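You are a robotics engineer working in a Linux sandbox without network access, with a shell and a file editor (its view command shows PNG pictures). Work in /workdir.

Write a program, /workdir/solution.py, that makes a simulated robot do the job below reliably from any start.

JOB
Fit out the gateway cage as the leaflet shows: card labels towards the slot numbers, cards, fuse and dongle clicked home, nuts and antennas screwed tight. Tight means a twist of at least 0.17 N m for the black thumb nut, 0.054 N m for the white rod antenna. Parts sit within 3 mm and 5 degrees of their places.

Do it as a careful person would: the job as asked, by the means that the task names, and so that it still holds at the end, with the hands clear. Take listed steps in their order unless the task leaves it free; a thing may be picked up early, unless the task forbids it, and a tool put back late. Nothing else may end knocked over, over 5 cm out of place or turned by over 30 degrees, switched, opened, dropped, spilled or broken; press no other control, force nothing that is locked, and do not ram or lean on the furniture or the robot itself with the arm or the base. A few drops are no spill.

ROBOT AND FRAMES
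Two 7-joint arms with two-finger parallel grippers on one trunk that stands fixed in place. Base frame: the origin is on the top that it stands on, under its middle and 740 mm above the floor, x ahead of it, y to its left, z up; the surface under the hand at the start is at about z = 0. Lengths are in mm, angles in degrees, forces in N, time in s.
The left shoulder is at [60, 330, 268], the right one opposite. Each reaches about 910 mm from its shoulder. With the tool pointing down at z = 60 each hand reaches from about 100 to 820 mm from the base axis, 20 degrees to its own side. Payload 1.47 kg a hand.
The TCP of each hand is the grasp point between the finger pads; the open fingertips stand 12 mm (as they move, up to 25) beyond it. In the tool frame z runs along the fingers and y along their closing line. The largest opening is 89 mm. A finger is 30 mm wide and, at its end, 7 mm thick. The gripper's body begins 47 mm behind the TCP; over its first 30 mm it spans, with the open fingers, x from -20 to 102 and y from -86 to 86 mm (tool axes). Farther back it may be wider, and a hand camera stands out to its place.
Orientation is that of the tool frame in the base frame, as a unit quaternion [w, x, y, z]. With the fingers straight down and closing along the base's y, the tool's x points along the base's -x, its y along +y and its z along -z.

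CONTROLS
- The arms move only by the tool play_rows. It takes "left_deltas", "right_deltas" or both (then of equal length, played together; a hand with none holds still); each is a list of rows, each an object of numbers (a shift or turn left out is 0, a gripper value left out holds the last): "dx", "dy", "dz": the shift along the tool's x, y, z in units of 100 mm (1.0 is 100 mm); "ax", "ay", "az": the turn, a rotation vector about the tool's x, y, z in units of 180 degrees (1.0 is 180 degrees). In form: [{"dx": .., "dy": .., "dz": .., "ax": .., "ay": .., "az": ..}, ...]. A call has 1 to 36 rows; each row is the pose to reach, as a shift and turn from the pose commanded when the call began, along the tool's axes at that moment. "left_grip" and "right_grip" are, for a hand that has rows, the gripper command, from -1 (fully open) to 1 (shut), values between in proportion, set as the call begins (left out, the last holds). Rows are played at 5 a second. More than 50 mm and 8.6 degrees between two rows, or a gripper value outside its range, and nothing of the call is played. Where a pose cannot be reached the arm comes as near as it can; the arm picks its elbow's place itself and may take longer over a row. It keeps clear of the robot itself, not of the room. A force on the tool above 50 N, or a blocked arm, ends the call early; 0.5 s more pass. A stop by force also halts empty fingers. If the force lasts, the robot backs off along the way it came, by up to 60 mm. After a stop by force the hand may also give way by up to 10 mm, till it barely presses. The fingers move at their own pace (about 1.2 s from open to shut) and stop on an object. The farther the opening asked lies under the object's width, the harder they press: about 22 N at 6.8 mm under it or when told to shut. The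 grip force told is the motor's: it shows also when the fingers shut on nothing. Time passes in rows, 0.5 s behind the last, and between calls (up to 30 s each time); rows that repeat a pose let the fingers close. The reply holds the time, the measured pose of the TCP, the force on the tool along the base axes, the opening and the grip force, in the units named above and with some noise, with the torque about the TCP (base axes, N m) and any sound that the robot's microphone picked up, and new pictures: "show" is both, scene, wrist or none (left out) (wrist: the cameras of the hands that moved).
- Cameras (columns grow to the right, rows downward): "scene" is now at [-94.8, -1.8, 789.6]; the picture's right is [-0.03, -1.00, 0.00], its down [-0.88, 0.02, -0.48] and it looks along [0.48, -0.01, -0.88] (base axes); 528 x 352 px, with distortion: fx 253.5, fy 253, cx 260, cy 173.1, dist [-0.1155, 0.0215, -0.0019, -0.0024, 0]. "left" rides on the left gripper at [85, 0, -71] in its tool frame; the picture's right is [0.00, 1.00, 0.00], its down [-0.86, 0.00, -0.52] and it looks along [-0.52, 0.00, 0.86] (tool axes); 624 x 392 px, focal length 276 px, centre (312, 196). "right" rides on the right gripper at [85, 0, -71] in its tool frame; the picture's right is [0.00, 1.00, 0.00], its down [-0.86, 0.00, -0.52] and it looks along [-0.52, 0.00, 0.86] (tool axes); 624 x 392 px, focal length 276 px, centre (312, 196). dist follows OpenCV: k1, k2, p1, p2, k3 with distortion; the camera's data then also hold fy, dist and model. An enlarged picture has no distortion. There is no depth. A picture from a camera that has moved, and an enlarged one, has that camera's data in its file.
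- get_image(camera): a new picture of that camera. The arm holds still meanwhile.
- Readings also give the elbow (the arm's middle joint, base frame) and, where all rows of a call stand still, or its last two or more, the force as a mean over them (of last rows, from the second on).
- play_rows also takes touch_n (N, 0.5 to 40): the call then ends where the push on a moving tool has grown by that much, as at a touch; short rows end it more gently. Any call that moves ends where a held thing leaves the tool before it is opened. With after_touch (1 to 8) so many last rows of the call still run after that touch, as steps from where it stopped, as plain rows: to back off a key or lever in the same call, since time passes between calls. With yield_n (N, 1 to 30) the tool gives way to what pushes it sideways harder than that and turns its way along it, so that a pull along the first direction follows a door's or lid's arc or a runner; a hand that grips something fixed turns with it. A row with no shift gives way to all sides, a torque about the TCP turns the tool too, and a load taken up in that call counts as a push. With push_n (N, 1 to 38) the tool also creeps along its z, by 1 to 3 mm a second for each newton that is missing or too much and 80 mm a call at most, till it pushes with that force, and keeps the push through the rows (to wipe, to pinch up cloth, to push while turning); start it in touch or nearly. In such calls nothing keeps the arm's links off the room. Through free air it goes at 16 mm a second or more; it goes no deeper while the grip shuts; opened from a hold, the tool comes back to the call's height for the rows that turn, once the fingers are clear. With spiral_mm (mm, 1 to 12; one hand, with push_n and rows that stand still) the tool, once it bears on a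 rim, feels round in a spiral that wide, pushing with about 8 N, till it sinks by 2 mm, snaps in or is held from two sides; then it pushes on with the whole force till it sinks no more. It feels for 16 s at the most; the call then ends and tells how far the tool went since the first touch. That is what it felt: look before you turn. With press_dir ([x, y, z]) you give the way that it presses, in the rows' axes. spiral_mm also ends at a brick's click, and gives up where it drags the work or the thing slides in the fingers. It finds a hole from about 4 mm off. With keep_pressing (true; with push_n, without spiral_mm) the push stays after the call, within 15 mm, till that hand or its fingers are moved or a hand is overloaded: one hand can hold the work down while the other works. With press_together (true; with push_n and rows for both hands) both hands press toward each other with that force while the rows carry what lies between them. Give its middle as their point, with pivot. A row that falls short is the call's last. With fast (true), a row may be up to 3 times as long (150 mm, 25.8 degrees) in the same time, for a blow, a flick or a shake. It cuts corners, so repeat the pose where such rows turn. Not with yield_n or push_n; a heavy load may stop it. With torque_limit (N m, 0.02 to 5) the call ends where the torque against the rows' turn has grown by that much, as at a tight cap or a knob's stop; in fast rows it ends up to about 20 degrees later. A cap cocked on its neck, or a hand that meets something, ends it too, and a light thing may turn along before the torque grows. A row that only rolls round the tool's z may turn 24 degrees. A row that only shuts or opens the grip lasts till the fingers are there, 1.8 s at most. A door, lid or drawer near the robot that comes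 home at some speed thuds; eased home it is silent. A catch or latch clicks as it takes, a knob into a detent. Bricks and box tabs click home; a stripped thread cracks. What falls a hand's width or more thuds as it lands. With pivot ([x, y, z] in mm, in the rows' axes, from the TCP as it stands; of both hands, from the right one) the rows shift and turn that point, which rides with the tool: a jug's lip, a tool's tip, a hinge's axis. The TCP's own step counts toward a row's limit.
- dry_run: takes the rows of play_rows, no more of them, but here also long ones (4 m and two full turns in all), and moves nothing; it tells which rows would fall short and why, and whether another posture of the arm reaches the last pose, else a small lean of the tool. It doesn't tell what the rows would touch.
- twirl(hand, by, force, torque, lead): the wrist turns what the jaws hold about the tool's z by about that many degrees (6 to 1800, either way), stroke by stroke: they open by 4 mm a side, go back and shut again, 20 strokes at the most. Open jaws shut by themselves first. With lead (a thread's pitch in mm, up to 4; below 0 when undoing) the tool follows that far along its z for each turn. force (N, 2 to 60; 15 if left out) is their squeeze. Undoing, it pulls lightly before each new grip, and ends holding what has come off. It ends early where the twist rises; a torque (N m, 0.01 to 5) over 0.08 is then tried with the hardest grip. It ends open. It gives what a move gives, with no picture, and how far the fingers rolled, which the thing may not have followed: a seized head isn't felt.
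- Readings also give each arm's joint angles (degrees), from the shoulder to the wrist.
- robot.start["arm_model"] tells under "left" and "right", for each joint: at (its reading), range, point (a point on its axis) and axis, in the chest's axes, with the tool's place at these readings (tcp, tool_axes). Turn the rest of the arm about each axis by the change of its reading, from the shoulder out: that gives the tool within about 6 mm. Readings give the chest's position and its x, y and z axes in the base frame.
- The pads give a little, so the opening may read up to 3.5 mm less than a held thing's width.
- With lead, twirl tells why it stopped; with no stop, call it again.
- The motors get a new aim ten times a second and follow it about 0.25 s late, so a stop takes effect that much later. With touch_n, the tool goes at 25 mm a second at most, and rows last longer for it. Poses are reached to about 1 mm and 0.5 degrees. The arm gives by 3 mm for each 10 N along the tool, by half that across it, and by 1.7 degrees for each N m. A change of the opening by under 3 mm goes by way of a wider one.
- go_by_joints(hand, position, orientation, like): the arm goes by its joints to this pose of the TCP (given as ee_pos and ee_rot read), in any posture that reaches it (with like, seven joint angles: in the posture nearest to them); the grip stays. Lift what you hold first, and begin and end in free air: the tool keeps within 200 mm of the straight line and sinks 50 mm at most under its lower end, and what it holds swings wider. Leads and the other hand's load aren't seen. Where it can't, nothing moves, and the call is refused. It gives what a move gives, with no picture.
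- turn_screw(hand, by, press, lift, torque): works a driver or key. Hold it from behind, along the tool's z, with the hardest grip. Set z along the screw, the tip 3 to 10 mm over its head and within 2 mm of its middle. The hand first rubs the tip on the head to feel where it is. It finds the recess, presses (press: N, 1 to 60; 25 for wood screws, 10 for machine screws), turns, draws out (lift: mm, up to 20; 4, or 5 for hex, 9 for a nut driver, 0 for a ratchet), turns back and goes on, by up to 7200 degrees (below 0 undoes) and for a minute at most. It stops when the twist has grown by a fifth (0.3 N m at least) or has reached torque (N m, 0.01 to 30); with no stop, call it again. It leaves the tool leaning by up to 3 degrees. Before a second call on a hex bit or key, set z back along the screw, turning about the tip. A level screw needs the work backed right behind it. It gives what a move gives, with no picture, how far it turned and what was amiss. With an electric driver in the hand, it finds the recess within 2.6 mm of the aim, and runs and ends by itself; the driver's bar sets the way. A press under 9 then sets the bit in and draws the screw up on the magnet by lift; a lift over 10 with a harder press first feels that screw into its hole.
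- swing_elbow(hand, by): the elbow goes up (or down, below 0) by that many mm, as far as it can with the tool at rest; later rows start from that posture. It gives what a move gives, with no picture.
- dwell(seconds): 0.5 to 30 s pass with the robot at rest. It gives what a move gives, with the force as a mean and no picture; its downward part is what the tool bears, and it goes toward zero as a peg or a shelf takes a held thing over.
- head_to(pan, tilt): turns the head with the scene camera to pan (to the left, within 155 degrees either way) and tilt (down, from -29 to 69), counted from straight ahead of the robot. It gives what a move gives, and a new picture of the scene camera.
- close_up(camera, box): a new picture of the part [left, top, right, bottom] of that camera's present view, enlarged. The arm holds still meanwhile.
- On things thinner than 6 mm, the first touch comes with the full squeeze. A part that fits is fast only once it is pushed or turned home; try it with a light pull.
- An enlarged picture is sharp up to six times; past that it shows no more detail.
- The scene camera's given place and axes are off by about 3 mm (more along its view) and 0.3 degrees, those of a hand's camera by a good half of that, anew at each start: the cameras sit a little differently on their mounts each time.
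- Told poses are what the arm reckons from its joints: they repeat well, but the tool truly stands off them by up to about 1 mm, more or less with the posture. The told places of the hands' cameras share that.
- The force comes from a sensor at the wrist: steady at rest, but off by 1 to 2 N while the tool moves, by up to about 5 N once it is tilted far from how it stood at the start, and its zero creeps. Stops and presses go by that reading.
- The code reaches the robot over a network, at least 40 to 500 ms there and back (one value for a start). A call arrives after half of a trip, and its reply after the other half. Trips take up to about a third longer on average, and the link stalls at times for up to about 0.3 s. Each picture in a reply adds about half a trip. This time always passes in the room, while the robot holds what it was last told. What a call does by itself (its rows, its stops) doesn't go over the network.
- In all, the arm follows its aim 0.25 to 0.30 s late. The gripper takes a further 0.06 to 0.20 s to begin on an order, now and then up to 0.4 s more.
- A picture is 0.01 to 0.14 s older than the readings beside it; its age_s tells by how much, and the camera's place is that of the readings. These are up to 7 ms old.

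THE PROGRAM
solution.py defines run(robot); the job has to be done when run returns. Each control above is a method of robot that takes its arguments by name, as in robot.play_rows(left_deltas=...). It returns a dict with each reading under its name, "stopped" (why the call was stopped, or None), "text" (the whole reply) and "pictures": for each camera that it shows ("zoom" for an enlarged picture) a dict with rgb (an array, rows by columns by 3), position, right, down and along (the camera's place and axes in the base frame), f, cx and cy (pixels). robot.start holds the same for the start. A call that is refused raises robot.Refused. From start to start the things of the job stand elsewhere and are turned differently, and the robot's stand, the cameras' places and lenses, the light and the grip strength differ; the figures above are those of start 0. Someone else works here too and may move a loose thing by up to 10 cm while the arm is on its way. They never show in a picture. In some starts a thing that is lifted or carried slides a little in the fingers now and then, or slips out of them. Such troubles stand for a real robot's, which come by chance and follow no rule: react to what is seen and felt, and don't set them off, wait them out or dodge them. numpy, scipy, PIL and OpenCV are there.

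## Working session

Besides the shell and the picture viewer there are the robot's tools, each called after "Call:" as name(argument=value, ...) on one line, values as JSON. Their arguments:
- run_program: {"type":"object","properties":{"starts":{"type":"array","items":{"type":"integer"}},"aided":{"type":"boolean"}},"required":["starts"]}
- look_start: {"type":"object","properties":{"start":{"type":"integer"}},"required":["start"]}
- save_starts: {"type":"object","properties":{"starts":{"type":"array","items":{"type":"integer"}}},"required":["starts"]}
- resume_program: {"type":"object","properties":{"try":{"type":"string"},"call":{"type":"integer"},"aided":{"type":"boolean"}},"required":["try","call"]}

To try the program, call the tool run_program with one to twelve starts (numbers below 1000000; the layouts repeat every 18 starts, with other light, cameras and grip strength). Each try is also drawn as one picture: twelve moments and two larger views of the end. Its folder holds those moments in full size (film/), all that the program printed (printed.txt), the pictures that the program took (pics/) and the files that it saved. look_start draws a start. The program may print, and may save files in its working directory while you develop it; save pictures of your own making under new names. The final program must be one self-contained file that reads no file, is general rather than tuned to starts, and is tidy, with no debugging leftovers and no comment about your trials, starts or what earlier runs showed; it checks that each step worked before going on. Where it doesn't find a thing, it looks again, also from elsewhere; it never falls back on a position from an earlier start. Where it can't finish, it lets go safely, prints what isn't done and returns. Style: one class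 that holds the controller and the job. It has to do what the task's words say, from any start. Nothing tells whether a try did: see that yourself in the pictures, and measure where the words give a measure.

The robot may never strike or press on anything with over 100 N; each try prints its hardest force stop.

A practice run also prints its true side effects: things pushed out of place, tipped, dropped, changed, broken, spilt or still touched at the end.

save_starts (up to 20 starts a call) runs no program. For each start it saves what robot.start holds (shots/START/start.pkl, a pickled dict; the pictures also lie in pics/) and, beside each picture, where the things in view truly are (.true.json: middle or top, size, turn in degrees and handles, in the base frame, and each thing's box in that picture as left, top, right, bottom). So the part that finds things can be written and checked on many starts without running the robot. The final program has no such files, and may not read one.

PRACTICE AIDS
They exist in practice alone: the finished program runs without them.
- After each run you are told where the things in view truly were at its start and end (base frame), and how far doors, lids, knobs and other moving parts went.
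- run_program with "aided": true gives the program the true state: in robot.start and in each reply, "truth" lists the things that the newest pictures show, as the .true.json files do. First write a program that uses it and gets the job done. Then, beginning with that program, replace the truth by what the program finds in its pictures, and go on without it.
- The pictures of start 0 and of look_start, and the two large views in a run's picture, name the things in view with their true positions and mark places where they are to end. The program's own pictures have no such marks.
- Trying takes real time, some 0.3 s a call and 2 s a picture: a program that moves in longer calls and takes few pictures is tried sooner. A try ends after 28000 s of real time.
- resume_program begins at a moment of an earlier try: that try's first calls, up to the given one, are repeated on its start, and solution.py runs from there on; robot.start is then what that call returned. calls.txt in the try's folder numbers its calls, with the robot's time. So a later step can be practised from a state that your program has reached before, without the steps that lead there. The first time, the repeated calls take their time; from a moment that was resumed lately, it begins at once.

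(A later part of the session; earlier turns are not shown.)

```bash
cd /workdir && cat src/00_head.py src/10_class.py src/20_motion.py
```

```text
"""Fits out the gateway cage: fan, filter, seven cards, lock bar, nuts, fuse, dongle, antennas.

Every thing has a model of boxes and cylinders. The models are fitted to the edges in the hand
cameras' pictures, and the same models keep hands and arms clear of the room and of each other.
Poses are 4 x 4 matrices in the base frame (mm); angles are in degrees.
"""
import contextlib
import functools
import itertools
from types import SimpleNamespace as Record

import cv2
import numpy as np
from scipy.sparse.csgraph import dijkstra
from scipy.spatial import cKDTree
from scipy.spatial.transform import Rotation

X, Y, Z = 0, 1, 2
HANDS = ("left", "right")
OTHER = {"left": "right", "right": "left"}


# ---------------------------------------------------------------- geometry

def shift(x=0.0, y=0.0, z=0.0):
    x, y, z = np.broadcast_arrays(x, y, z)
    pose = np.tile(np.eye(4), x.shape + (1, 1))
    pose[..., :3, 3] = np.stack([x, y, z], -1)
    return pose


def turn(axis, degrees):
    angle = np.radians(degrees)
    i, j = (axis + 1) % 3, (axis + 2) % 3
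    pose = np.tile(np.eye(4), np.shape(angle) + (1, 1))
    pose[..., i, i] = pose[..., j, j] = np.cos(angle)
    pose[..., j, i] = np.sin(angle)
    pose[..., i, j] = -np.sin(angle)
    return pose


def twist(step):
    """The pose of a shift and a rotation vector (radians)."""
    step = np.asarray(step, float)
    pose = shift(*np.moveaxis(step[..., :3], -1, 0))
    pose[..., :3, :3] = Rotation.from_rotvec(step[..., 3:]).as_matrix()
    return pose


def untwist(pose):
    return np.concatenate([pose[..., :3, 3], Rotation.from_matrix(pose[..., :3, :3]).as_rotvec()], -1)


def inv(pose):
    return np.linalg.inv(pose)


def norm(vectors):
    return np.linalg.norm(vectors, axis=-1)


def unit(vectors):
    return vectors / np.maximum(norm(vectors), 1e-9)[..., None]


def dot(a, b):
    return np.einsum("...i,...i->...", a, b)


def rotated(pose, vectors):
    return vectors @ np.swapaxes(pose[..., :3, :3], -1, -2)


def placed(pose, points):
    return rotated(pose, points) + pose[..., None, :3, 3]


def apart(a, b):
    """Distance and angle between two poses."""
    step = untwist(inv(a) @ b)
    return norm(step[..., :3]), np.degrees(norm(step[..., 3:]))


def boxes(*spans):
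    """Boxes from (x0, x1, y0, y1, z0, z1); each is 3 x 5: three axes, centre, half size."""
    spans = np.array(spans, float).reshape(-1, 3, 2)
    out = np.zeros((len(spans), 3, 5))
    out[..., :3] = np.eye(3)
    out[..., 3] = spans.mean(-1)
    out[..., 4] = abs(spans[..., 1] - spans[..., 0]) / 2
    return out


def moved(pose, solid):
    out = pose[..., None, :3, :3] @ solid
    out[..., 3] += pose[..., None, :3, 3]
    out[..., 4] = solid[..., 4]
    return out


def grown(solid, margin):
    return solid + np.reshape(margin, (-1, 1)) * [0, 0, 0, 0, 1]


def joined(solids):
    return np.concatenate(list(solids) or [boxes()], -3)


def pillar(radius, low, high):
    """Boxes that together enclose a cylinder about the z axis."""
    return joined(moved(turn(Z, [0, 45, 90, 135]), boxes((-radius, radius, -0.41 * radius, 0.41 * radius, low, high))))


def gaps(many, fixed, reach=30.0):
    """Clearance, capped at reach, between each set of boxes in many and each of the fixed boxes."""
    fixed = np.broadcast_to(fixed, (len(many),) + fixed.shape[-3:])
    wide_a, wide_b = (dot(abs(s[..., :3]), s[..., None, :, 4]) for s in (many, fixed))
    near = True
    for axis in (X, Y, Z):
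        offset = abs(many[:, :, None, axis, 3] - fixed[:, None, :, axis, 3])
        near = near & (offset < wide_a[:, :, None, axis] + wide_b[:, None, :, axis] + reach)
    which, i, j = np.nonzero(near)
    a, b = many[which, i], fixed[which, j]
    relative = np.swapaxes(a[..., :3], 1, 2) @ np.concatenate([b[..., :3], b[..., 3:4] - a[..., 3:4]], -1)
    r, t, half_a, half_b = relative[..., :3], relative[..., 3], a[..., 4], b[..., 4]
    size, nxt, prv = abs(r), [1, 2, 0], [2, 0, 1]
    faces_a = abs(t) - half_a - dot(size, half_b[:, None])
    faces_b = abs((t[:, None] @ r)[:, 0]) - half_b - (half_a[:, None] @ size)[:, 0]
    edges = (abs(t[:, prv, None] * r[:, nxt] - t[:, nxt, None] * r[:, prv])
             - half_a[:, nxt, None] * size[:, prv] - half_a[:, prv, None] * size[:, nxt]
             - half_b[:, None, nxt] * size[..., prv] - half_b[:, None, prv] * size[..., nxt])
    edges = np.where(size < 0.999, edges / np.sqrt(np.maximum(1 - r * r, 1e-6)), -np.inf)
    out = np.full(fixed.shape[:2], float(reach))
    np.minimum.at(out, (which, j), np.concatenate([faces_a, faces_b, edges.reshape(-1, 9)], 1).max(1))
    return out


def gap(many, fixed, reach=30.0):
    return gaps(many, fixed, reach).min(1, initial=reach)


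def free_share(eye, points, solid):
    """The share of the way from the eye to each of the points that lies before the first box."""
    axes = np.swapaxes(solid[..., :3], 1, 2)
    start = dot(axes, (eye - solid[..., 3])[:, None]).T.astype(np.float32)
    half = solid[..., 4].T.astype(np.float32)
    rays = (points - eye).astype(np.float32)
    enter, leave = 0.0, 1.0
    for axis in (X, Y, Z):
        pace = 1 / (rays @ axes[:, axis].T.astype(np.float32) + np.float32(1e-12))
        middle, spread = -start[axis] * pace, half[axis] * abs(pace)
        enter, leave = np.maximum(enter, middle - spread), np.minimum(leave, middle + spread)
    return np.where(enter < leave, enter, 1).min(-1, initial=1)


def hidden(eye, points, solid):
    return free_share(eye, points, solid) < 1


# ---------------------------------------------------------------- the robot's own shape

JOINT_AXES = (Z, Y, Z, Y, Z, Y, Z)
JOINT_OFFSETS = np.array([[0, 0, 0], [0, 0, 0], [0, 0, 293], [52.5, 0, 0],
                          [-77.5, 0, 342.5], [0, 0, 0], [-76, 0, 97]])
FLANGE_TO_TCP = shift(z=149.8) @ turn(Z, 180)
RIGHT_LINKS = (boxes((-50, 50, -52, 118, -60, 50)),
               boxes((-48, 48, -46, 118, 0, 155), (-48, 48, -46, 46, 155, 225)),
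               boxes((-48, 100, -48, 70, -75, 48)),
               boxes((-100, 45, -102, 48, -45, 60), (-120, -20, -102, 48, 60, 155), (-122, -33, -45, 45, 155, 230)),
               boxes((-42, 42, -86, 46, -120, 42)),
               boxes((-116, 40, -45, 55, -45, 45), (-116, -36, -40, 40, 45, 97)))
LINKS = {"right": RIGHT_LINKS,
         "left": [moved(shift(y=-2 * link[:, Y, 3]), link[:, None])[:, 0] for link in RIGHT_LINKS]}
COLUMN = joined([pillar(50, -268, -60), pillar(62, -268, -255), boxes((-125, -40, -35, 35, -268, -200))])
MAST = joined([pillar(52, 0, 85), boxes((-130, 30, -40, 40, 0, 900), (-40, 75, -26, 26, 82, 108))])
PARKED = {"left": np.array([8.0, -32, 0, 72, 0, 115, 0]), "right": np.array([-25.0, -32, 0, 72, 0, 115, 0])}
HAND_CAMERA = shift(85, 0, -71) @ turn(Y, -31.15) @ turn(Z, 90)
WIDE_OPEN, EMPTY = 89.0, 0.8
CLUTTER = boxes((-100, 900, -1200, 1200, 0, 105))
CRUISE = 125.0


def fingertip(opening):
    """How far the fingertips stand beyond the TCP; the fingers swing on 55 mm links."""
    return np.sqrt(55.0 ** 2 - (opening / 2 - 9) ** 2) - 30.5


def finger_boxes(opening):
    y, tip = opening / 2, fingertip(opening)
    one = boxes((-15.5, 15.5, y, y + 7, tip - 42, tip), (-9, 9, y + 7, y + 14, tip - 42, tip - 9),
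                (-16, 16, y + 2, y + 20, tip - 66, tip - 39), (-10, 10, y + 18, y + 34, -80, tip - 45),
                (-10, 10, y + 30, min(53 + 0.43 * opening, 87), -80, tip - 52 - 0.1 * opening))
    return joined([one, moved(turn(Z, 180), one)])


def hand_boxes(opening):
    return joined([finger_boxes(opening),
                   boxes((-27, 27, -53, 53, -80, -47), (-38, 38, -52, 52, -150, -80),
                         (-62, -35, -22, 22, -122, -79), (70, 112, -15, 15, -101, -63),
                         (35, 90, -8, 8, -130, -85))])



# ---------------------------------------------------------------- the job

PLATES = CAGE_TOP + 2.4
STANDOFF = 35.0             # from where the fingers go straight in to a grasp
HANDOVER, REGRASP = 35, 200  # what a handover, and putting down to grasp anew, cost beside a posture's strain
SURE = 0.5                  # the merit of a fit that needs no closer look
FAIR, FAIR_IF_SMALL = 0.33, 0.44  # merits that count as found in a close look
HEAVIEST = 2.0              # N; a card that pulls harder on the hand is caught on something
ATTEMPTS = 11


class CageFitter:
    def __init__(self, robot):
        self.robot, self.state, self.random = robot, dict(robot.start), np.random.default_rng(0)
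        self.arms, self.held, self.things = {}, dict.fromkeys(HANDS), []
        for hand in HANDS:
            arm = robot.start["arm_model"][hand]
            sign = np.sign(arm["axis"][0][Z])
            self.arms[hand] = Record(shoulder=np.add(arm["point"][0], robot.start["chest position"]),
                                     limits=np.array(arm["range"]), signs=np.array([sign, 1] * 3 + [sign]),
                                     trail=[], camera_error=np.eye(4), gains=None)
        self.columns = joined(moved(shift(*arm.shoulder), COLUMN) for arm in self.arms.values())
        self.room, self.table, self.cage_moved = None, None, False
        self.cage = self.add("cage")
        self.trays = [self.add("tray") for _ in range(2)]
        self.steps = self.leaflet_steps()

    def add(self, kind, seat=None, name=None):
        """Adds a thing to look for; seat is its place in the cage's frame."""
        self.things.append(Record(kind=kind, name=name or kind, shape=SHAPES[kind], seat=seat, pose=None,
                                  entry=ENTRY.get(kind, CAGE_DEPTH), facing=0.0, tries=0, failed=[],
                                  lifted=False, clicked=False, fitted=False))
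        return self.things[-1]

    def leaflet_steps(self):
        cards = ((2, "green"), (1, "red"), (4, "black"), (3, "yellow"), (7, "orange"), (6, "blue"), (5, "green"))
        slots = dict(enumerate(SLOTS, 1))
        return [self.add("fan", shift(-77, 0, CAGE_TOP)), self.add("filter", shift(-97, 0, CAGE_TOP)),
                *[self.add(f"{colour} card", shift(slots[n], 0, CAGE_TOP), f"{colour} card of slot {n}") for n, colour in cards],
                self.add("lock bar", shift(0, STUDS[0][Y], PLATES + 0.3)),
                *[self.add("nut", shift(*stud, PLATES + 8.7), f"nut {n}") for n, stud in enumerate(STUDS, 1)],
                self.add("fuse", shift(slots[1], SOCKET_Y, PLATES)), self.add("dongle", shift(slots[4], SOCKET_Y, PLATES)),
                *[self.add("antenna", shift(slots[n], SOCKET_Y, CAGE_TOP + 5.5), f"antenna of slot {n}") for n in (3, 7)]]

    def say(self, text):
        print(f"{self.state['time']:6.0f} s  {text}")

    # ------------------------------------------------------------ controller

    def call(self, control, **arguments):
        """Calls a control, keeps its readings and notices when a held thing clicks or is gone."""
        reply = getattr(self.robot, control)(**arguments)
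        self.state = {**self.state, **reply}
        for hand, held in self.held.items():
            if held and "snap" in str(reply.get("heard")):
                held.thing.clicked = True
            if held and self.opening(hand) < EMPTY:
                self.held[hand], thing = None, held.thing
                fall = shift(z=-np.arange(0, 400, 2)) @ self.tool(hand) @ held.mount
                thing.pose = fall[np.argmax(gap(moved(fall, thing.shape.opaque), self.surroundings(thing)) < -1)]
                raise RuntimeError(f"the {thing.name} slipped out of the fingers")
        return reply

    def tool(self, hand):
        w, x, y, z = self.state[hand + "_ee_rot"]
        pose = shift(*self.state[hand + "_ee_pos"])
        pose[:3, :3] = Rotation.from_quat([x, y, z, w]).as_matrix()
        return pose

    def joints(self, hand):
        return np.array(self.state[hand + "_joint angles"], float)

    def opening(self, hand):
        return float(np.clip(self.state[hand + "_gripper_width"], 0, WIDE_OPEN))

    def force(self, hand):
        return np.array(self.state[hand + "_wrist_force"], float)

    def play(self, hand, steps, opening=None, **options):
        """Plays steps (shift, rotation vector in radians) from the commanded pose."""
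        scale = [100, 100, 100, np.pi, np.pi, np.pi]
        options[hand + "_deltas"] = [dict(zip(("dx", "dy", "dz", "ax", "ay", "az"), step.tolist()))
                                     for step in np.asarray(steps) / scale]
        if opening is not None:
            options[hand + "_grip"] = float(np.clip(1 - 2 * opening / WIDE_OPEN, -1, 1))
        return self.call("play_rows", **options)

    def glide(self, hand, goal, pace=35.0, rest=0, **options):
        """Moves the tool in a straight line, pace mm a row, then stands still for rest rows."""
        step = untwist(inv(self.tool(hand)) @ goal)
        count = max(1, np.ceil(norm(step[:3]) / pace), np.ceil(np.degrees(norm(step[3:])) / 7))
        count = int(min(count, 36 - rest))
        shares = np.minimum(np.arange(1, count + rest + 1) / count, 1)
        return self.play(hand, shares[:, None] * step, **options)

    def settle(self, hand, goal):
        """Takes out what is left of the way to a pose in free air."""
        for _ in range(2):
            if max(apart(self.tool(hand), goal)) > 0.6:
                self.glide(hand, self.tool(hand) @ twist(0.7 * untwist(inv(self.tool(hand)) @ goal)), rest=1, touch_n=6)

    def insist(self, reply):
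        if reply["stopped"]:
            raise RuntimeError(f"a move was stopped: {reply['stopped']}")

    def grip(self, hand, opening):
        return self.play(hand, np.zeros((2, 6)), opening)

    # ------------------------------------------------------------ arm postures and paths

    def link_poses(self, hand, joints):
        """Poses of the seven links and of the tool."""
        arm = self.arms[hand]
        pose, poses = shift(*arm.shoulder), []
        for i, axis in enumerate(JOINT_AXES):
            pose = pose @ shift(*JOINT_OFFSETS[i]) @ turn(axis, arm.signs[i] * joints[..., i])
            poses.append(pose)
        return poses + [pose @ FLANGE_TO_TCP]

    def postures(self, hand, goals):
        """Joint angles and their strain for tool poses, for several elbow places and both ways of the wrist."""
        arm = self.arms[hand]
        swivel = np.radians([0, *np.outer([15, 35, 60, 90, 20, 30, 42, 55, 70, 85], SIDES).flat])
        flip = np.repeat([1, -1], [9, 12])
        flange = (goals @ inv(FLANGE_TO_TCP))[..., None, :3, :]
        upper, fore, (out, _, up) = JOINT_OFFSETS[2] + JOINT_OFFSETS[3], JOINT_OFFSETS[4], JOINT_OFFSETS[6]
        straight = np.arctan2(upper[X], upper[Z]) - np.arctan2(fore[X], fore[Z])
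        hub = flange[..., 3] - up * flange[..., Z] - arm.shoulder + np.zeros((len(swivel), 3))
        wrist = hub
        for _ in range(12):
            bend = (dot(wrist, wrist) - upper @ upper - fore @ fore) / (2 * norm(upper) * norm(fore))
            q4 = np.arccos(np.clip(bend, -1, 1)) + straight
            ahead = upper[X] + fore[X] * np.cos(q4) + fore[Z] * np.sin(q4)
            above = upper[Z] - fore[X] * np.sin(q4) + fore[Z] * np.cos(q4)
            level = wrist[..., X] ** 2 + wrist[..., Y] ** 2 - (ahead * np.sin(swivel)) ** 2
            radius = np.sqrt(np.maximum(level, 0))
            q1 = np.arctan2(wrist[..., Y], wrist[..., X]) - np.arctan2(ahead * np.sin(swivel), radius)
            q2 = np.arctan2(radius, wrist[..., Z]) - np.arctan2(ahead * np.cos(swivel), above)
            rows = [flange[..., i, :3] for i in (X, Y, Z)]
            for axis, angle in zip(JOINT_AXES, (q1, q2, swivel, q4)):
                i, j, cos, sin = (axis + 1) % 3, (axis + 2) % 3, np.cos(angle)[..., None], np.sin(angle)[..., None]
                rows[i], rows[j] = cos * rows[i] + sin * rows[j], cos * rows[j] - sin * rows[i]
            q7 = np.arctan2(flip * rows[Z][..., Y], -flip * rows[Z][..., X])
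            offset = np.cos(q7)[..., None] * flange[..., X] - np.sin(q7)[..., None] * flange[..., Y]
            miss = hub - out * offset - wrist
            wrist = wrist + 0.8 * miss
        q5 = np.arctan2(flip * rows[Y][..., Z], flip * rows[X][..., Z])
        q6 = flip * np.arccos(np.clip(rows[Z][..., Z], -1, 1))
        joints = np.degrees(np.stack(np.broadcast_arrays(q1, q2, swivel, q4, q5, q6, q7), -1)) * arm.signs
        joints = (joints + 180) % 360 - 180
        spare = np.minimum(joints - arm.limits[:, 0], arm.limits[:, 1] - joints).min(-1)
        strain = (20 * swivel ** 2 + 0.02 * np.maximum(35 - spare, 0) ** 2 + 2 * q5 ** 2
                  + 0.03 * np.maximum(joints[..., 3] - 140, 0) ** 2 + 0.03 * np.maximum(abs(joints[..., 0]) - 110, 0) ** 2
                  + 150 * np.maximum(0.6 - abs(np.sin(q6)), 0) ** 2)
        usable = ((norm(miss) < 1) & (level > 60 ** 2) & (spare > 7) & (abs(np.sin(q6)) > 0.25)
                  & (abs(joints[..., 0]) < 150) & (joints[..., 3] > 40))
        return joints, np.where(usable, strain, np.inf)

    def load_boxes(self, hand):
        """The hand with what it holds, in the tool's frame."""
        held = self.held[hand]
        own = hand_boxes(self.opening(hand))
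        return joined([own, moved(held.mount, held.thing.shape.solid)]) if held else own

    def arm_boxes(self, hand, joints=None, load=None):
        """Boxes of the links and of the loaded hand, as they stand now unless told otherwise."""
        poses = self.link_poses(hand, self.joints(hand) if joints is None else joints)
        return (joined([moved(pose, link) for pose, link in zip(poses, LINKS[hand])]),
                moved(poses[-1], self.load_boxes(hand) if load is None else load))

    def surroundings(self, *without, part="solid"):
        """Boxes of the room, the robot's stand and every known thing that no hand holds."""
        skipped = list(without) + [held.thing for held in self.held.values() if held]
        return joined([self.room] + [moved(thing.pose, getattr(thing.shape, part)) for thing in self.things
                                     if thing.pose is not None and not any(thing is s for s in skipped)])

    def leeway(self, hand, joints, load, obstacles):
        """Room to spare for the links and for the loaded hand: in each posture, from each obstacle and the arm itself."""
        links, tool = self.arm_boxes(hand, joints, load)
        return np.array([np.column_stack([gaps(links[:, 2:], obstacles), gap(links[:, 7:], links[:, :3]) + 10]) - 12,
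                         np.column_stack([gaps(tool, obstacles), gap(tool, links[:, :7]) - 5])])

    def airspace(self, hand, other_joints=None):
        """What an arm keeps clear of on its way: the room, the other arm and all that may stand on the table."""
        return joined([self.surroundings(), CLUTTER, *self.arm_boxes(OTHER[hand], other_joints)])

    def options(self, hand, chains, penalty=0.0, load=None, obstacles=None, most=1500):
        """Yields, best first, the chains of tool poses that the arm can follow in one posture.

        The hand has to be in free air at a chain's first pose, the links at all of them.
        Unless obstacles are given, the other arm is taken to be parked.
        """
        load = self.load_boxes(hand) if load is None else load
        obstacles = self.airspace(hand, PARKED[OTHER[hand]]) if obstacles is None else obstacles
        joints, strain = self.postures(hand, chains)
        for k in range(1, chains.shape[1]):
            steps = sum(abs(joints[:, k - 1, :, None, i] - joints[:, k, None, :, i]) for i in (0, 2, 4, 6))
            rows, nearest = np.arange(len(chains))[:, None], (steps + strain[:, k, None]).argmin(-1)
            joints[:, k], strain[:, k] = joints[rows, k, nearest], strain[rows, k, nearest]
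        way = abs(joints[:, 0] - self.joints(hand)).max(-1)
        cost = strain.max(1) + 0.04 * way + np.reshape(penalty, (-1, 1))
        cost[(abs(np.diff(joints, axis=1)) > 70).any((1, 3))] = np.inf
        order = np.argsort(cost, axis=None)[:min(np.isfinite(cost).sum(), most)]
        for first in range(0, len(order), 30):
            chain, branch = np.unravel_index(order[first:first + 30], cost.shape)
            tried = joints[chain, :, branch]
            for_links, for_hand = self.leeway(hand, tried.reshape(-1, 7), load, obstacles).min(-1).reshape(2, len(tried), -1)
            for k in np.flatnonzero((for_links.min(1) > 0) & (for_hand[:, 0] > 5)):
                yield Record(hand=hand, index=chain[k], poses=chains[chain[k]], joints=tried[k],
                             cost=cost[chain[k], branch[k]])

    def route(self, hand, goal):
        """Postures on a free way to the goal posture, each reached by plain joint motion; none if there is no way."""
        start, load, obstacles = self.joints(hand), self.load_boxes(hand), self.airspace(hand)
        ends = np.array([start, goal])
        ends_links, ends_hand = self.leeway(hand, ends, load, obstacles)

        def free(a, b):
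            joints = np.linspace(a, b, int(abs(a - b).max() / 3) + 3)
            path = self.link_poses(hand, joints)[-1][:, :3, 3]
            if (norm(path - np.linspace(path[0], path[-1], len(path))).max() > 180
                    or path[:, Z].min() < min(path[0, Z], path[-1, Z]) - 40):
                return False
            for_links, for_hand = self.leeway(hand, joints, load, obstacles)
            from_ends = abs(joints[:, None] - ends).max(-1, keepdims=True)
            return ((for_links > np.minimum((ends_links - 4 + 0.1 * from_ends).min(1), 0)).all()
                    and (for_hand > np.minimum((np.minimum(ends_hand - 3, 6) + 0.3 * from_ends).min(1), 20)).all())

        if free(start, goal):
            return [goal]
        lifted, strain = self.postures(hand, shift(z=np.array([50, 110, 180]))[:, None] @ self.link_poses(hand, ends)[-1])
        nearest = np.argmin(abs(lifted - ends[:, None]).sum(-1) + strain, -1)
        lifted = np.take_along_axis(lifted, nearest[..., None, None], 2).reshape(-1, 7)
        line = np.linspace(start, goal, 5)
        raised = np.vstack([line + share * (PARKED[hand] - line) * [0, 1, 1, 1, 1, 1, 0] for share in (0.15, 0.35, 0.7)])
        blends = self.random.dirichlet([1, 1, 0.8], 40) @ np.array([start, goal, PARKED[hand]])
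        blends[10:] += self.random.normal(0, 15, (30, 7))
        limits, trail = self.arms[hand].limits + [6, -6], self.arms[hand].trail[-10:]
        nodes = np.vstack([ends, np.clip(np.vstack([lifted, raised, PARKED[hand], blends, *trail]), *limits.T)])
        usable = self.leeway(hand, nodes, load, obstacles).min((0, 2)) > 2
        nodes = nodes[usable | (np.arange(len(nodes)) < 2)]
        lengths, checked = norm(nodes[:, None] - nodes) + 40, set()
        for _ in range(500):
            before = dijkstra(lengths, indices=0, return_predecessors=True)[1]
            if before[1] < 0:
                break
            path = [1]
            while path[0]:
                path.insert(0, before[path[0]])
            for leg in zip(path, path[1:]):
                if leg not in checked and not free(*nodes[list(leg)]):
                    lengths[leg] = lengths[leg[::-1]] = np.inf
                    break
                checked.add(leg)
            else:
                return list(nodes[path[1:]])
        return []

    def swing(self, hand, goal, splits=6):
        """Turns the joints evenly into a posture; tells whether they got there.

        It goes by halves where the whole is refused, and high up, where a long move may end in another posture.
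        """
        pose = self.link_poses(hand, goal)[-1]
        x, y, z, w = Rotation.from_matrix(pose[:3, :3]).as_quat().tolist()
        if pose[Z, 3] < 380 or abs(goal - self.joints(hand)).max() < 22 or np.allclose(goal[:6], PARKED[hand][:6]):
            with contextlib.suppress(self.robot.Refused):
                self.insist(self.call("go_by_joints", hand=hand, position=pose[:3, 3].tolist(),
                                      orientation=[w, x, y, z], like=goal.tolist()))
                return abs(goal - self.joints(hand)).max() < 30
        return splits > 0 and all(self.swing(hand, half, splits - 1) for half in ((self.joints(hand) + goal) / 2, goal))

    def travel(self, hand, goal):
        """Brings the arm into a posture through free air; tells whether there was a way."""
        route = self.route(hand, goal)
        self.arms[hand].trail += route
        return bool(route) and all(self.swing(hand, joints) for joints in route)

    def take_up(self, options):
        """Travels to the start of the best of the options that there is a way to, and gives it, or None."""
        for option in itertools.islice(options, 0, 40, 8):
            if self.travel(option.hand, option.joints[0]):
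                return option
        return None

    def park(self, hand):
        """Takes an arm out of the way, the other one first if that blocks it."""
        def retire(arm):
            self.rise(arm)
            goals = np.array([[*PARKED[arm][:6], roll] for roll in (np.clip(self.joints(arm)[6], -60, 60), 0)])
            return self.travel(arm, goals[self.leeway(arm, goals, self.load_boxes(arm), self.room)[1].min(1).argmax()])

        parked = abs(self.joints(hand) - PARKED[hand])[:6].max() < 8
        if not (parked or retire(hand) or retire(OTHER[hand]) and any(retire(hand) for _ in range(4))):
            raise RuntimeError(f"the {hand} arm can't get out of the way")

    def rise(self, hand):
        """Lifts the hand and its load straight up, over all that stands on the table."""
        missing = CRUISE - lowest_point(moved(self.tool(hand), self.load_boxes(hand)))
        if missing > 12:
            self.insist(self.glide(hand, shift(z=missing) @ self.tool(hand), pace=15))
```

```bash
cd /workdir && cat src/40_handling.py
```

```text
    # ------------------------------------------------------------ choosing grasps

    def seat_of(self, thing):
        return self.cage.pose @ thing.seat

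    def fitting_cost(self, hand, thing, grasps, widths):
        """How awkward it is to set a thing into its seat with each grasp; infinite where it can't be done."""
        tools = self.seat_of(thing) @ like_turns(thing.kind, 45)[:, None] @ grasps
        others = self.surroundings(thing)
        room = np.array([gap(hands_at(turned, widths, 7), others, 4) for turned in tools])
        cost = np.where(room > 0.8, 3 * (4 - room), np.inf)
        free = tools[room > 0.8]
        cost[room > 0.8] += self.postures(hand, np.array([free, shift(z=110) @ free]))[1].max(0).min(-1)
        return cost.min(0)

    def final_costs(self, hand, thing):
        """The same for all the grasps that a thing has; on its thread it has to be held along its axis."""
        grasps = grasps_of(thing.kind)
        cost, distinct = grasps.final.copy(), grasps.poses[:len(grasps.final)]
        if self.on_thread(thing):
            cost[slant(distinct) + norm(distinct[:, :2, 3]) > 1] = np.inf
        index = np.flatnonzero(np.isfinite(cost))
        cost[index] += self.fitting_cost(hand, thing, grasps.poses[index], grasps.width[index])
        return np.resize(cost, len(grasps.poses))

    def crampedness(self, tools, widths, others):
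        """How cramped a hand is at each grasp and on the way down to it, and how much wider its fingers can open."""
        spares = np.array([14, 6])
        room = np.array([gap(hands_at(tools, widths, spare, 25), others, 5) for spare in spares])
        cost = np.where(room > 0.7, (5 - room) ** 2 + 14 - spares[:, None], np.inf)
        cost += 0.15 * (32 - gap(hands_at(tools, widths, 10), self.columns, 32)) ** 2
        for height in (20, 50, 80):
            cost += (2 - gap(hands_at(shift(z=height) @ tools @ shift(z=-STANDOFF), widths, 10), self.room, 2)) ** 2
        return cost.min(0), spares[cost.argmin(0)]

    def pick_options(self, thing):
        """Ways to grasp a thing with either hand, best first by the cost of all that has to follow.

        The more tries have failed, the more is left to chance.
        """
        grasps, others, found = grasps_of(thing.kind), self.surroundings(thing), []
        finals = {hand: self.final_costs(hand, thing) for hand in HANDS}
        tools, chance = thing.pose @ grasps.poses, 10 * max(thing.tries - 2, 0)
        cost = grasps.cost + 0.008 * slant(tools) ** 2 + tools[:, :3, Z] @ self.random.normal(0, chance, 3)
        for failed, flip in itertools.product(thing.failed, turn(Z, [0, 180])):
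            cost += 40 * np.exp(-np.add(*apart(failed @ flip, tools)) / 20)
        least = cost + np.minimum(np.minimum(*finals.values()), HANDOVER + 15)
        order = np.flatnonzero(slant(tools) < 62)
        order = order[np.argsort(least[order])]
        stroke = turn(Z, np.arange(0, 151 if self.on_thread(thing) else 1, 25))
        load = joined([hand_boxes(16), *moved(stroke[1:] @ shift(z=20), grown(hand_boxes(16)[-5:], [3, 3, 25]))])
        for first in range(0, len(order), 600):
            index = order[first:first + 600]
            if found and found[0].cost < least[index[0]] + 20:
                break
            cramped, spare = self.crampedness(tools[index], grasps.width[index], others)
            index, spare, cramped = (values[np.isfinite(cramped)] for values in (index, spare, cramped))
            before = tools[index] @ shift(z=-STANDOFF)
            chains = np.stack([shift(z=np.maximum(CRUISE + 35 - before[:, Z, 3], 25)) @ before, tools[index],
                               shift(z=max(CRUISE - foot(thing.shape, thing.pose), 50)) @ tools[index]], 1)
            chains = np.hstack([chains, tools[index, None] @ stroke[2::2]])
            for hand in HANDS if len(index) else ():
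                onward = finals[hand][index]
                if not self.in_line(thing):
                    passing = passing_costs(grasps, index[onward > HANDOVER], finals[OTHER[hand]])[index]
                    onward = np.minimum(onward, np.minimum(HANDOVER + passing, REGRASP + 0.8 * slant(grasps.poses[index])))
                penalty = cost[index] + cramped + onward + 3 * chance * (hand == HANDS[thing.tries % 2])
                for option in itertools.islice(self.options(hand, chains, penalty, load), 40):
                    option.grasp = one_grasp(grasps, index[option.index], spare[option.index])
                    found.append(option)
            found.sort(key=lambda option: option.cost)
        return found

    def second_grasps(self, giver):
        """The best grasps, each from another direction, that a held thing leaves free for the other hand to fit it with."""
        held = self.held[giver]
        grasps = grasps_of(held.thing.kind)
        cost = grasps.cost + self.final_costs(OTHER[giver], held.thing)
        index = np.flatnonzero(np.isfinite(cost))
        cost[index] += sharing_costs(grasps, index, inv(held.mount), held.width)
        index = np.argsort(cost)[:np.isfinite(cost).sum()]
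        firsts = np.unique(grasps.poses[index, :3, :3].round(1) + 0.0, axis=0, return_index=True)[1]
        return [Record(**vars(one_grasp(grasps, k, 10)), cost=cost[k]) for k in index[np.sort(firsts)][:8]]

    def meetings(self, giver):
        """Yields postures in which both hands can be at the held thing, low over a clear part of the table."""
        taker, held, grasps = OTHER[giver], self.held[giver], self.second_grasps(giver)
        fixed = joined([self.surroundings(), CLUTTER])
        spots = np.array([shift(x, y, z) for x in (220, 290, 360, 430) for y in range(-200, 201, 100) for z in (190, 250)])
        over_cage = 120 - gap(moved(spots, boxes((-1, 1, -1, 1, -300, 0))), moved(self.cage.pose, CAGE.solid), 120)
        aims = np.array([turn(Z, heading + (-90 if giver == "left" else 90)) @ turn(Y, 90 + dip) @ turn(Z, roll)
                         for heading in (-35, 0, 35) for dip in (25, 45, 65) for roll in range(0, 360, 30)])
        tools = (spots[:, None] @ aims).reshape(-1, 4, 4)
        cost = self.postures(giver, tools)[1].min(-1) + np.repeat(0.2 * over_cage + 0.1 * spots[:, Z, 3], len(aims))
        cost[lowest_point(moved(tools, self.load_boxes(giver))) < CRUISE - 8] = np.inf
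        index = np.argsort(cost)[:1000]
        takes = (tools[index] @ held.mount)[:, None] @ np.array([grasp.pose for grasp in grasps]).reshape(-1, 4, 4)
        cost = cost[index, None] + self.postures(taker, takes)[1].min(-1) + [grasp.cost for grasp in grasps]
        for flat in np.argsort(cost, axis=None)[:min(np.isfinite(cost).sum(), 300)]:
            i, k = np.unravel_index(flat, cost.shape)
            give, take = tools[index[i]], takes[i, k]
            giving = next(self.options(giver, np.array([[give, give @ shift(z=-60)]])), None)
            if giving:
                around = joined([fixed, self.arm_boxes(giver, giving.joints[0])[0]])
                chain = np.array([[take @ shift(z=-50), take]])
                taking = next(self.options(taker, chain, 0, hand_boxes(grasps[k].opening), around), None)
                if taking:
                    yield giving, taking, grasps[k]

    def ready_to_fit(self, hand):
        held = self.held[hand]
        grasp = inv(held.mount) @ shift(z=-0.8)
        return slant(grasp) < 56 and self.fitting_cost(hand, held.thing, grasp[None], held.width)[0] < np.inf

    # ------------------------------------------------------------ picking up, handing over, putting down

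    def grasp(self, thing, views):
        """Takes hold of a thing where the views show it; gives the hand, or None if there is no way to it."""
        for option in self.pick_options(thing)[:80:8]:
            hand, grasp = option.hand, option.grasp
            self.park(OTHER[hand])
            self.grip(hand, grasp.opening)
            if self.travel(hand, option.joints[0]):
                thing.failed.append(thing.pose @ grasp.pose)
                self.insist(self.glide(hand, thing.pose @ grasp.pose @ shift(z=-STANDOFF), pace=10, touch_n=8))
                self.last_look(hand, thing, views)
                self.seize(hand, thing, grasp)
                thing.failed.pop()
                return hand
        return None

    def last_look(self, hand, thing, views):
        """Makes sure, from just before a grasp, that the thing is still where the views showed it."""
        view, before = self.view_thing(hand, thing, any_colour=True), thing.pose
        thing.pose = self.judge(thing, views + [view], (3, 3, 3, 3, 3, 3), (2, 1, 0.5)).pose
        result = self.judge(thing, [view], (0.5, 0.5, 0.5, 0.5, 0.5, 0.5), (1, 0.5, 0.3))
        if result.total > 30 and result.score < 0.3 or max(apart(before, result.pose)) > 15:
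            raise RuntimeError(f"the {thing.name} has moved")
        thing.pose = result.pose

    def seize(self, hand, thing, grasp):
        goal = thing.pose @ grasp.pose
        self.insist(self.glide(hand, goal @ shift(z=8 - STANDOFF), touch_n=8))
        idle = self.force(hand)[Z]
        stopped = self.glide(hand, goal, pace=3, touch_n=5)["stopped"]
        if max(apart(self.tool(hand), goal)) > 3:
            self.draw_back(hand, STANDOFF)
            raise RuntimeError(f"the fingers didn't get round the {thing.name}")
        if stopped:
            self.draw_back(hand, 1)
        elif apart(self.tool(hand), goal)[0] > 0.5:
            self.glide(hand, goal)
        self.grip(hand, 0)
        if not max(grasp.width - 4, EMPTY) < self.opening(hand) < max(grasp.width + 2.5, 7):
            self.grip(hand, grasp.opening)
            self.draw_back(hand, STANDOFF)
            raise RuntimeError(f"the fingers missed the {thing.name}")
        error = untwist(inv(self.tool(hand)) @ goal) * [1, 0, 1, 0, 1, 0]
        self.held[hand] = Record(thing=thing, mount=twist(error) @ inv(grasp.settled), width=grasp.width, idle=idle)

    def draw_back(self, hand, distance):
        self.glide(hand, self.tool(hand) @ shift(z=-distance), pace=10)

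    def let_go(self, hand, back):
        """Opens the fingers a little and draws them back along themselves."""
        held, self.held[hand] = self.held[hand], None
        held.thing.pose = self.tool(hand) @ held.mount
        self.grip(hand, held.width + 8)
        self.draw_back(hand, back)

    def way_up(self, hand, height):
        """The tool's pose when lifted: straight up, or back along itself if that keeps clearer of the room."""
        tool, heights = self.tool(hand), np.append(np.arange(0, CRUISE, 15), height)
        ways = shift(z=heights) @ tool, tool @ shift(z=heights / tool[Z, Z])
        return max(ways, key=lambda way: gap(moved(way, self.load_boxes(hand)), self.room[1:], 1).min())[-1]

    def tug(self, hand, heaviest=np.inf):
        """Lifts the held thing a little and tells whether it came; if it is caught, sets it back and lets go."""
        held, start = self.held[hand], self.tool(hand)
        stopped = self.glide(hand, self.way_up(hand, 10), pace=4, rest=3, touch_n=6)["stopped"]
        caught = stopped or held.idle - self.force(hand)[Z] > heaviest
        if caught:
            self.glide(hand, start, pace=3, touch_n=10)
            self.let_go(hand, STANDOFF)
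        return not caught

    def lift(self, hand):
        """Lifts what a hand has grasped, unless it is caught: a standing card on its tray, another part on the cage."""
        thing = self.held[hand].thing
        thing.lifted = True
        standing = "card" in thing.kind and thing.pose[Z, Z] > 0.9
        if not self.tug(hand, HEAVIEST if standing else np.inf):
            if standing:
                self.pry_loose(hand, thing)
            else:
                self.cage_moved = True
            raise RuntimeError(f"the {thing.name} was caught and has to be grasped anew")
        self.insist(self.glide(hand, self.way_up(hand, 30), pace=4, touch_n=20))
        self.rise(hand)
        self.check_hold(hand)

    def pry_loose(self, hand, thing):
        """Frees a card from a tray's rim by tilting it to its free side under a light pull, and lays it down."""
        tray = min(self.trays, key=lambda tray: np.inf if tray.pose is None else apart(tray.pose, thing.pose)[0])
        room = gap(moved(thing.pose @ shift(8 * np.array(SIDES), 0, 8), thing.shape.solid), self.surroundings(thing))
        edge = thing.pose @ shift(z=-CAGE_DEPTH)
        step, utmost = edge @ turn(Y, SIDES[room.argmax()] * np.array([2, 30])) @ inv(edge)
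        across = shift(z=5) @ turn(Z, [90, -90]) @ turn(X, 180) @ shift(z=-fingertip(HANDLE_WIDTH))
        self.rise(hand)
        option = self.take_up(self.options(hand, np.array([shift(z=60), np.eye(4), utmost]) @ thing.pose @ across[:, None]))
        if not (option and tray.pose is not None and self.hold_tray_down(tray, option)):
            raise RuntimeError(f"there is no way to free the {thing.name}")
        pose = across[option.index]
        self.seize(hand, thing, Record(pose=pose, settled=pose, width=HANDLE_WIDTH, opening=self.opening(hand)))
        for _ in range(18):
            reply = self.glide(hand, step @ self.tool(hand), pace=1, push_n=6, press_dir=self.tool(hand)[Z, :3].tolist())
            strain = norm(self.force(hand))
            loose = foot(thing.shape, self.tool(hand) @ self.held[hand].mount) - edge[Z, 3] > 8 + 2 * strain
            if loose or strain > 33 or reply["stopped"]:
                break
        if not loose:
            self.glide(hand, option.poses[1], pace=3, touch_n=35)
            self.let_go(hand, STANDOFF)
        self.draw_back(OTHER[hand], 150)
        self.free_hands()
        if not self.inspect(tray):
            self.search_table()

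    def hold_tray_down(self, tray, work):
        """Presses the idle hand's fingertips on a tray, near the other one's work; tells whether it did."""
        hand = OTHER[work.hand]
        spots = tray.pose @ shift(*np.mgrid[-100:101:20, -105:106:15], 16).reshape(-1, 1, 4, 4)
        tools = np.vstack(spots @ [turn(Z, heading) @ turn(Y, 180 - tilt) @ turn(Z, roll) @ shift(z=-fingertip(0))
                                   for heading in range(0, 360, 45) for tilt in (8, 20) for roll in (0, 90, 270)])
        busy = joined(part for joints in work.joints for part in self.arm_boxes(work.hand, joints))
        others = joined([self.surroundings(), busy])
        tools = tools[np.concatenate([gap(hands_at(some, 0, 0, 50), others, 5) for some in np.array_split(tools, 12)]) > 3]
        cost = 0.5 * norm(tools[:, :2, 3] - work.poses[1, :2, 3]) + slant(tools)
        self.grip(hand, 0)
        option = self.take_up(self.options(hand, np.stack([tools @ shift(z=-150), tools], 1), cost,
                                           obstacles=joined([others, CLUTTER]), most=20000))
        if option:
            self.insist(self.glide(hand, option.poses[1], pace=10, touch_n=6))
            self.glide(hand, shift(z=-15) @ option.poses[1], pace=2, touch_n=4)
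            self.press(hand, 29, keep_pressing=True)
        return bool(option)

    def check_hold(self, hand):
        """Sees how a thing now sits in the fingers, in which it may have slid downhill and swung."""
        held = self.held[hand]
        thing = held.thing
        thing.pose = self.tool(hand) @ held.mount
        held.view = self.view_thing(hand, thing, 8, any_colour=True)
        tool, others = self.tool(hand), self.surroundings(part="opaque")
        proof = evidence(thing.shape, [held.view])
        downhill = shift(z=fingertip(held.width) - 8) @ turn(Y, np.degrees(np.arctan2(-tool[Z, X], -tool[Z, Z])))

        def attempt(slide, across, scales):
            mount = downhill @ slide @ inv(downhill) @ held.mount
            return fit(thing.shape, tool @ mount, proof, others, (across, 0.3, 2, 0.7, 5, 2), scales, 1500, inv(mount) @ downhill)

        best = attempt(np.eye(4), 0.05 if thing.kind in SMALL else 1, (1.5, 0.7, 0.3, 0.2))
        if best.score < 0.7:
            slides = [shift(z=z) @ turn(Y, angle) for z in (0, 5, 10) for angle in (0, -8, 8, -18, 18, -30, 30)]
            best = max([best] + [attempt(slide, 0.5, (4, 2, 1, 0.5, 0.2)) for slide in slides],
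                       key=lambda result: result.score + 0.08 * (result is best))
        if best.score < 0.4:
            raise RuntimeError(f"the {thing.name} isn't in the fingers as it should be")
        thing.pose = self.right_way_round(thing, best.pose, proof, others)
        held.mount = inv(tool) @ thing.pose

    def hand_over(self, giver):
        """Passes a thing to the other hand, in a grasp to fit it with; gives that hand."""
        taker, thing = OTHER[giver], self.held[giver].thing
        for giving, taking, grasp in itertools.islice(self.meetings(giver), 0, 20, 5):
            if self.travel(giver, giving.joints[0]):
                self.grip(taker, grasp.opening)
                if self.travel(taker, taking.joints[0]):
                    break
        else:
            raise RuntimeError(f"the {thing.name} has to be grasped anew")
        self.check_hold(giver)
        self.insist(self.glide(taker, thing.pose @ grasp.pose @ shift(z=-STANDOFF), touch_n=8))
        self.last_look(taker, thing, [self.held[giver].view])
        self.seize(taker, thing, grasp)
        self.let_go(giver, 60)
        self.park(giver)
        self.check_hold(taker)
        return taker

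    def resting_lean(self, hand):
        """How to hold the tool to lay its thing down: as upright as the thing can rest, else in the nearest way."""
        held = self.held[hand]
        kind = held.thing.kind
        leans = np.vstack([turn(Y, side * tilt) @ like_turns(kind) @ inv(held.mount)
                           for tilt, _ in rests(kind)[0] if tilt or "card" not in kind for side in SIDES])
        lean = leans[np.argmin(np.maximum(slant(leans) - 52, 0) - 0.01 * (leans @ held.mount)[:, Z, Z] + 1e-5 * slant(leans))]
        lean = twist([0, 0, 0, *unit(np.cross(lean[:3, Z], [0, 0, -1])) * np.radians(max(slant(lean) - 42, 0))]) @ lean
        middle = placed(lean @ held.mount, held.thing.shape.centre[None])[0]
        return shift(*-middle[:2], -lowest_point(moved(lean, self.load_boxes(hand)))) @ lean

    def put_down(self, hand):
        """Sets the held thing down on a clear part of the table; after failed tries, where both hands reach it."""
        thing, (low, high) = self.held[hand].thing, self.table
        spots = shift(*np.mgrid[low[X] + 140:high[X] - 200:25, low[Y] + 290:high[Y] - 290:25]).reshape(-1, 1, 4, 4)
        spots = np.vstack(spots @ turn(Z, np.arange(0, 360, 90)))
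        tools = spots @ self.resting_lean(hand)
        room = gap(moved(tools, self.load_boxes(hand)), self.surroundings()[1:], 60)
        cost = np.where(room > 8, 2 * (60 - room), np.inf)
        cost += np.minimum(self.postures(OTHER[hand], spots @ shift(z=40) @ turn(X, 180))[1].min(-1), 60 * thing.tries)
        self.park(OTHER[hand])
        if not self.take_up(self.options(hand, np.stack([shift(z=CRUISE) @ tools, tools], 1), cost)):
            raise RuntimeError(f"there is no place to put the {thing.name} down")
        self.set_down(hand)

    def set_down(self, hand):
        """Lowers the held thing till it touches, and lets go of it."""
        on_table = shift(z=-lowest_point(moved(self.tool(hand), self.load_boxes(hand)))) @ self.tool(hand)
        if not self.glide(hand, shift(z=10) @ on_table, pace=6, touch_n=5)["stopped"]:
            self.glide(hand, shift(z=-15) @ on_table, pace=1.5, touch_n=3)
        self.let_go(hand, STANDOFF)
        self.rise(hand)

    def move_aside(self, thing):
        hand = self.grasp(thing, self.locate(thing))
        if hand:
            self.lift(hand)
            self.put_down(hand)
        return bool(hand)

    def neighbours(self, thing, lift):
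        """The loose parts with how near they come to a thing that is lifted that much, the nearest first."""
        body = moved(shift(z=lift) @ thing.pose, thing.shape.opaque)[None]
        return sorted(((gap(body, moved(other.pose, other.shape.opaque))[0], other) for other in self.steps
                       if other.pose is not None and other is not thing), key=lambda pair: pair[0])
```

```bash
cd /workdir && cat src/50_fitting.py
```

```text
    # ------------------------------------------------------------ fitting the parts

    def nearest_seat(self, thing):
        """A thing's seat, turned the way that is nearest to how the thing now stands."""
        seat = self.seat_of(thing)
        if thing.kind in ROUND:
            local = levelled(inv(seat) @ thing.pose)
            return seat @ shift(*-local[:2, 3]) @ local
        seats = seat @ like_turns(thing.kind)
        return seats[apart(thing.pose, seats)[1].argmin()]

    def in_line(self, thing):
        """Whether a thing is already on its way into its seat."""
        error = untwist(inv(self.nearest_seat(thing)) @ thing.pose)
        return norm(error[:2]) < 3 and np.degrees(norm(error[3:])) < 5 and -4 < error[Z] < thing.entry - 1

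    def on_thread(self, thing):
        return thing.kind in TIGHT and self.in_line(thing)

    def height(self, hand):
        """How high the held thing stands over its seat."""
        held = self.held[hand]
        return (inv(self.seat_of(held.thing)) @ self.tool(hand) @ held.mount)[Z, 3]

    def tool_for(self, hand, height):
        """The tool's pose that holds the thing at a height over its seat."""
        held = self.held[hand]
        held.thing.pose = self.tool(hand) @ held.mount
        return self.nearest_seat(held.thing) @ shift(z=height) @ inv(held.mount)

    def lower(self, hand, height, **options):
        """Takes the held thing straight to a height over its seat."""
        return self.glide(hand, shift(z=height - self.height(hand)) @ self.tool(hand), **options)

    def press(self, hand, force, **options):
        """Presses straight down."""
        return self.play(hand, np.zeros((4, 6)), push_n=force, press_dir=(-self.tool(hand)[Z, :3]).tolist(), **options)

    def sight_cage(self, hand):
        """Sees anew, past what the hand holds, where the cage stands."""
        view, held = self.view_thing(hand, self.cage), self.held[hand]
        if held:
            view.blockers = joined([view.blockers, moved(self.tool(hand) @ held.mount, grown(held.thing.shape.solid, 1))])
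        result = self.judge(self.cage, [view], (3, 3, 0.2, 0.05, 0.05, 3), (4, 2, 1, 0.5, 0.25))
        self.cage_moved = result.score < 0.38
        if self.cage_moved:
            raise RuntimeError("the cage isn't where it was")
        self.cage.pose = levelled(result.pose)

    def carry_over(self, hand):
        """Carries the held thing to high over its seat."""
        held = self.held[hand]
        tools = self.seat_of(held.thing) @ like_turns(held.thing.kind) @ inv(held.mount)
        room = gap(hands_at(tools, held.width, 8), self.surroundings(), 4)
        tools, room = tools[room > 0], room[room > 0]
        lift = np.maximum(CRUISE - lowest_point(moved(tools, self.load_boxes(hand))), held.thing.entry + 20)
        self.park(OTHER[hand])
        self.rise(hand)
        if not self.take_up(self.options(hand, np.stack([shift(z=lift) @ tools, tools], 1), 10 * (4 - room))):
            raise RuntimeError(f"there is no way to the seat of the {held.thing.name}")

    def line_up(self, hand):
        """Brings the held thing to just over its seat, by sight."""
        entry = self.held[hand].thing.entry
        self.carry_over(hand)
        for _ in range(5):
            self.check_hold(hand)
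            self.sight_cage(hand)
            goal = self.tool_for(hand, entry + 4)
            distance, angle = apart(self.tool(hand), goal)
            if angle > 20:
                self.carry_over(hand)
            elif max(distance, angle) > 1.5:
                self.insist(self.glide(hand, goal, pace=8, touch_n=6))
            else:
                self.settle(hand, goal)
                return
        raise RuntimeError(f"the {self.held[hand].thing.name} couldn't be lined up")

    def enter(self, hand):
        """Lowers the held thing into its guides, or onto its stud, feeling for the way if it meets a rim."""
        thing = self.held[hand].thing
        thing.clicked = False
        inside = thing.entry - min(thing.entry / 4, 7)
        self.lower(hand, thing.entry - 9, pace=1.5, touch_n=4)
        if self.height(hand) > inside:
            self.press(hand, 8, spiral_mm=3.5)
        if self.height(hand) > inside + 0.5:
            self.press(hand, 1)
            self.tug(hand)
            raise RuntimeError(f"the {thing.name} didn't find its way in")

    def push_home(self, hand):
        """Presses the held thing into its seat, harder each time till it has clicked and lies on it."""
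        thing = self.held[hand].thing
        self.lower(hand, 0, pace=4, touch_n=7)
        for force in (6, 12, 17, 22, 26, 30, 36):
            self.press(hand, force)
            home = self.height(hand) < 2 and (thing.kind in UNLATCHED or thing.clicked and force > 15)
            if home:
                break
        self.press(hand, 1)
        if not (home or thing.clicked):
            raise RuntimeError(f"the {thing.name} didn't go home")
        self.let_go(hand, 25)

    def screw_tight(self, hand):
        """Runs the thing that stands on its thread down, and turns it tight."""
        held = self.held[hand]
        thing, needed = held.thing, TIGHT[held.thing.kind]
        axis = inv(self.seat_of(thing)) @ self.tool(hand)
        if norm(axis[:2, 3]) > 5 or slant(axis) > 7:
            self.let_go(hand, 25)
            raise RuntimeError(f"the {thing.name} isn't held along its thread")
        self.press(hand, 3)
        self.held[hand] = None
        for _ in range(6):
            seated = self.call("twirl", hand=hand, by=1800, lead=PITCH[thing.kind], torque=1.4 * needed)["stopped"]
            too_low = max((self.seat_of(thing) - self.tool(hand) @ held.mount)[Z, 3], 0)
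            self.glide(hand, shift(z=too_low) @ self.tool(hand) @ turn(Z, -45 if seated else 0))
            thing.pose = self.tool(hand) @ held.mount
            tight = seated and self.last_turn(hand, 1.5 * needed) > 1.1 * needed
            self.grip(hand, held.width + 8)
            if tight:
                break
        self.draw_back(hand, 25)
        if not tight:
            raise RuntimeError(f"the {thing.name} didn't come tight")

    def last_turn(self, hand, enough):
        """Grips and turns on in small steps till the twist is steadily enough; gives the greatest steady twist."""
        idle, twists, steady = self.state[hand + "_torque"][Z], [0.0] * 4, 0.0
        self.grip(hand, 0)
        while steady < enough and len(twists) < 21:
            twists.append(self.glide(hand, self.tool(hand) @ turn(Z, 3), rest=2)[hand + "_torque"][Z] - idle)
            steady = max(steady, np.median(twists[-5:]))
        return steady

    def confirm(self, hand, thing):
        """Sees that a thing sits in its place; from then on it is part of the cage."""
        self.rise(hand)
        view = self.view_thing(hand, thing, 25)
        thing.pose = seat = self.nearest_seat(thing)
        result = self.judge(thing, [view], (1, 1, 3, 1, 1, 1), (2, 1, 0.5, 0.3))
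        distance, angle = apart(seat, result.pose)
        if result.score < 0.3 or distance > 2.5 or angle > 4:
            raise RuntimeError(f"the {thing.name} doesn't sit in its place")
        self.cage.shape = combined(self.cage.shape, thing.shape, inv(self.cage.pose) @ seat)
        thing.pose, thing.fitted = None, True

    def pick_up(self, thing):
        """Finds and grasps a thing, clearing other parts out of its way; gives the hand."""
        views = self.locate(thing)
        for room, other in self.neighbours(thing, 6):
            if room < 0 and middle_of(other)[Z] > middle_of(thing)[Z] and self.move_aside(other):
                views = self.locate(thing)
        hand = self.grasp(thing, views)
        if not hand:
            if not any(self.move_aside(other) for room, other in self.neighbours(thing, 0) if room < 25):
                self.search_around(thing)
            raise RuntimeError(f"there was no way to grasp the {thing.name}")
        return hand

    def fit_part(self, thing):
        thing.tries += 1
        if self.cage_moved or thing.tries % 4 == 0:
            self.search_table()
        hand = self.pick_up(thing)
        if not self.in_line(thing):
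            self.lift(hand)
            if not self.ready_to_fit(hand):
                hand = self.hand_over(hand)
            self.line_up(hand)
            self.enter(hand)
            if thing.kind in TIGHT:
                self.press(hand, 2)
                self.let_go(hand, 25)
                self.rise(hand)
                self.sight_cage(hand)
                hand = self.pick_up(thing)
                if not self.on_thread(thing):
                    self.lift(hand)
                    raise RuntimeError(f"the {thing.name} didn't stay on its thread")
        if thing.kind in TIGHT:
            self.screw_tight(hand)
        else:
            self.push_home(hand)
        self.confirm(hand, thing)

    def free_hands(self):
        """After a mishap: lifts both hands and puts down what they hold, at the worst right where it is."""
        for unload in (self.put_down, self.put_down, self.set_down):
            for hand in sorted(HANDS, key=lambda hand: self.held[hand] is not None):
                try:
                    if unload != self.set_down:
                        self.rise(hand)
                    if self.held[hand]:
                        unload(hand)
                except (RuntimeError, self.robot.Refused) as trouble:
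                    self.say(trouble)

    def persist(self, action, *arguments):
        """Tries an action till it goes through; tells whether it did."""
        for _ in range(ATTEMPTS):
            try:
                action(*arguments)
                return True
            except (RuntimeError, self.robot.Refused) as trouble:
                self.say(trouble)
                self.free_hands()
        return False

    def work(self):
        if self.persist(self.take_stock):
            for thing in self.steps:
                if not (thing.fitted or self.persist(self.fit_part, thing)):
                    break
                self.say(f"the {thing.name} is fitted")
        for hand in HANDS:
            self.persist(self.park, hand)
        missing = [thing.name for thing in self.steps if not thing.fitted]
        self.say("not done: " + ", ".join(missing) if missing else "the cage is fitted out")


def run(robot):
    CageFitter(robot).work()
```

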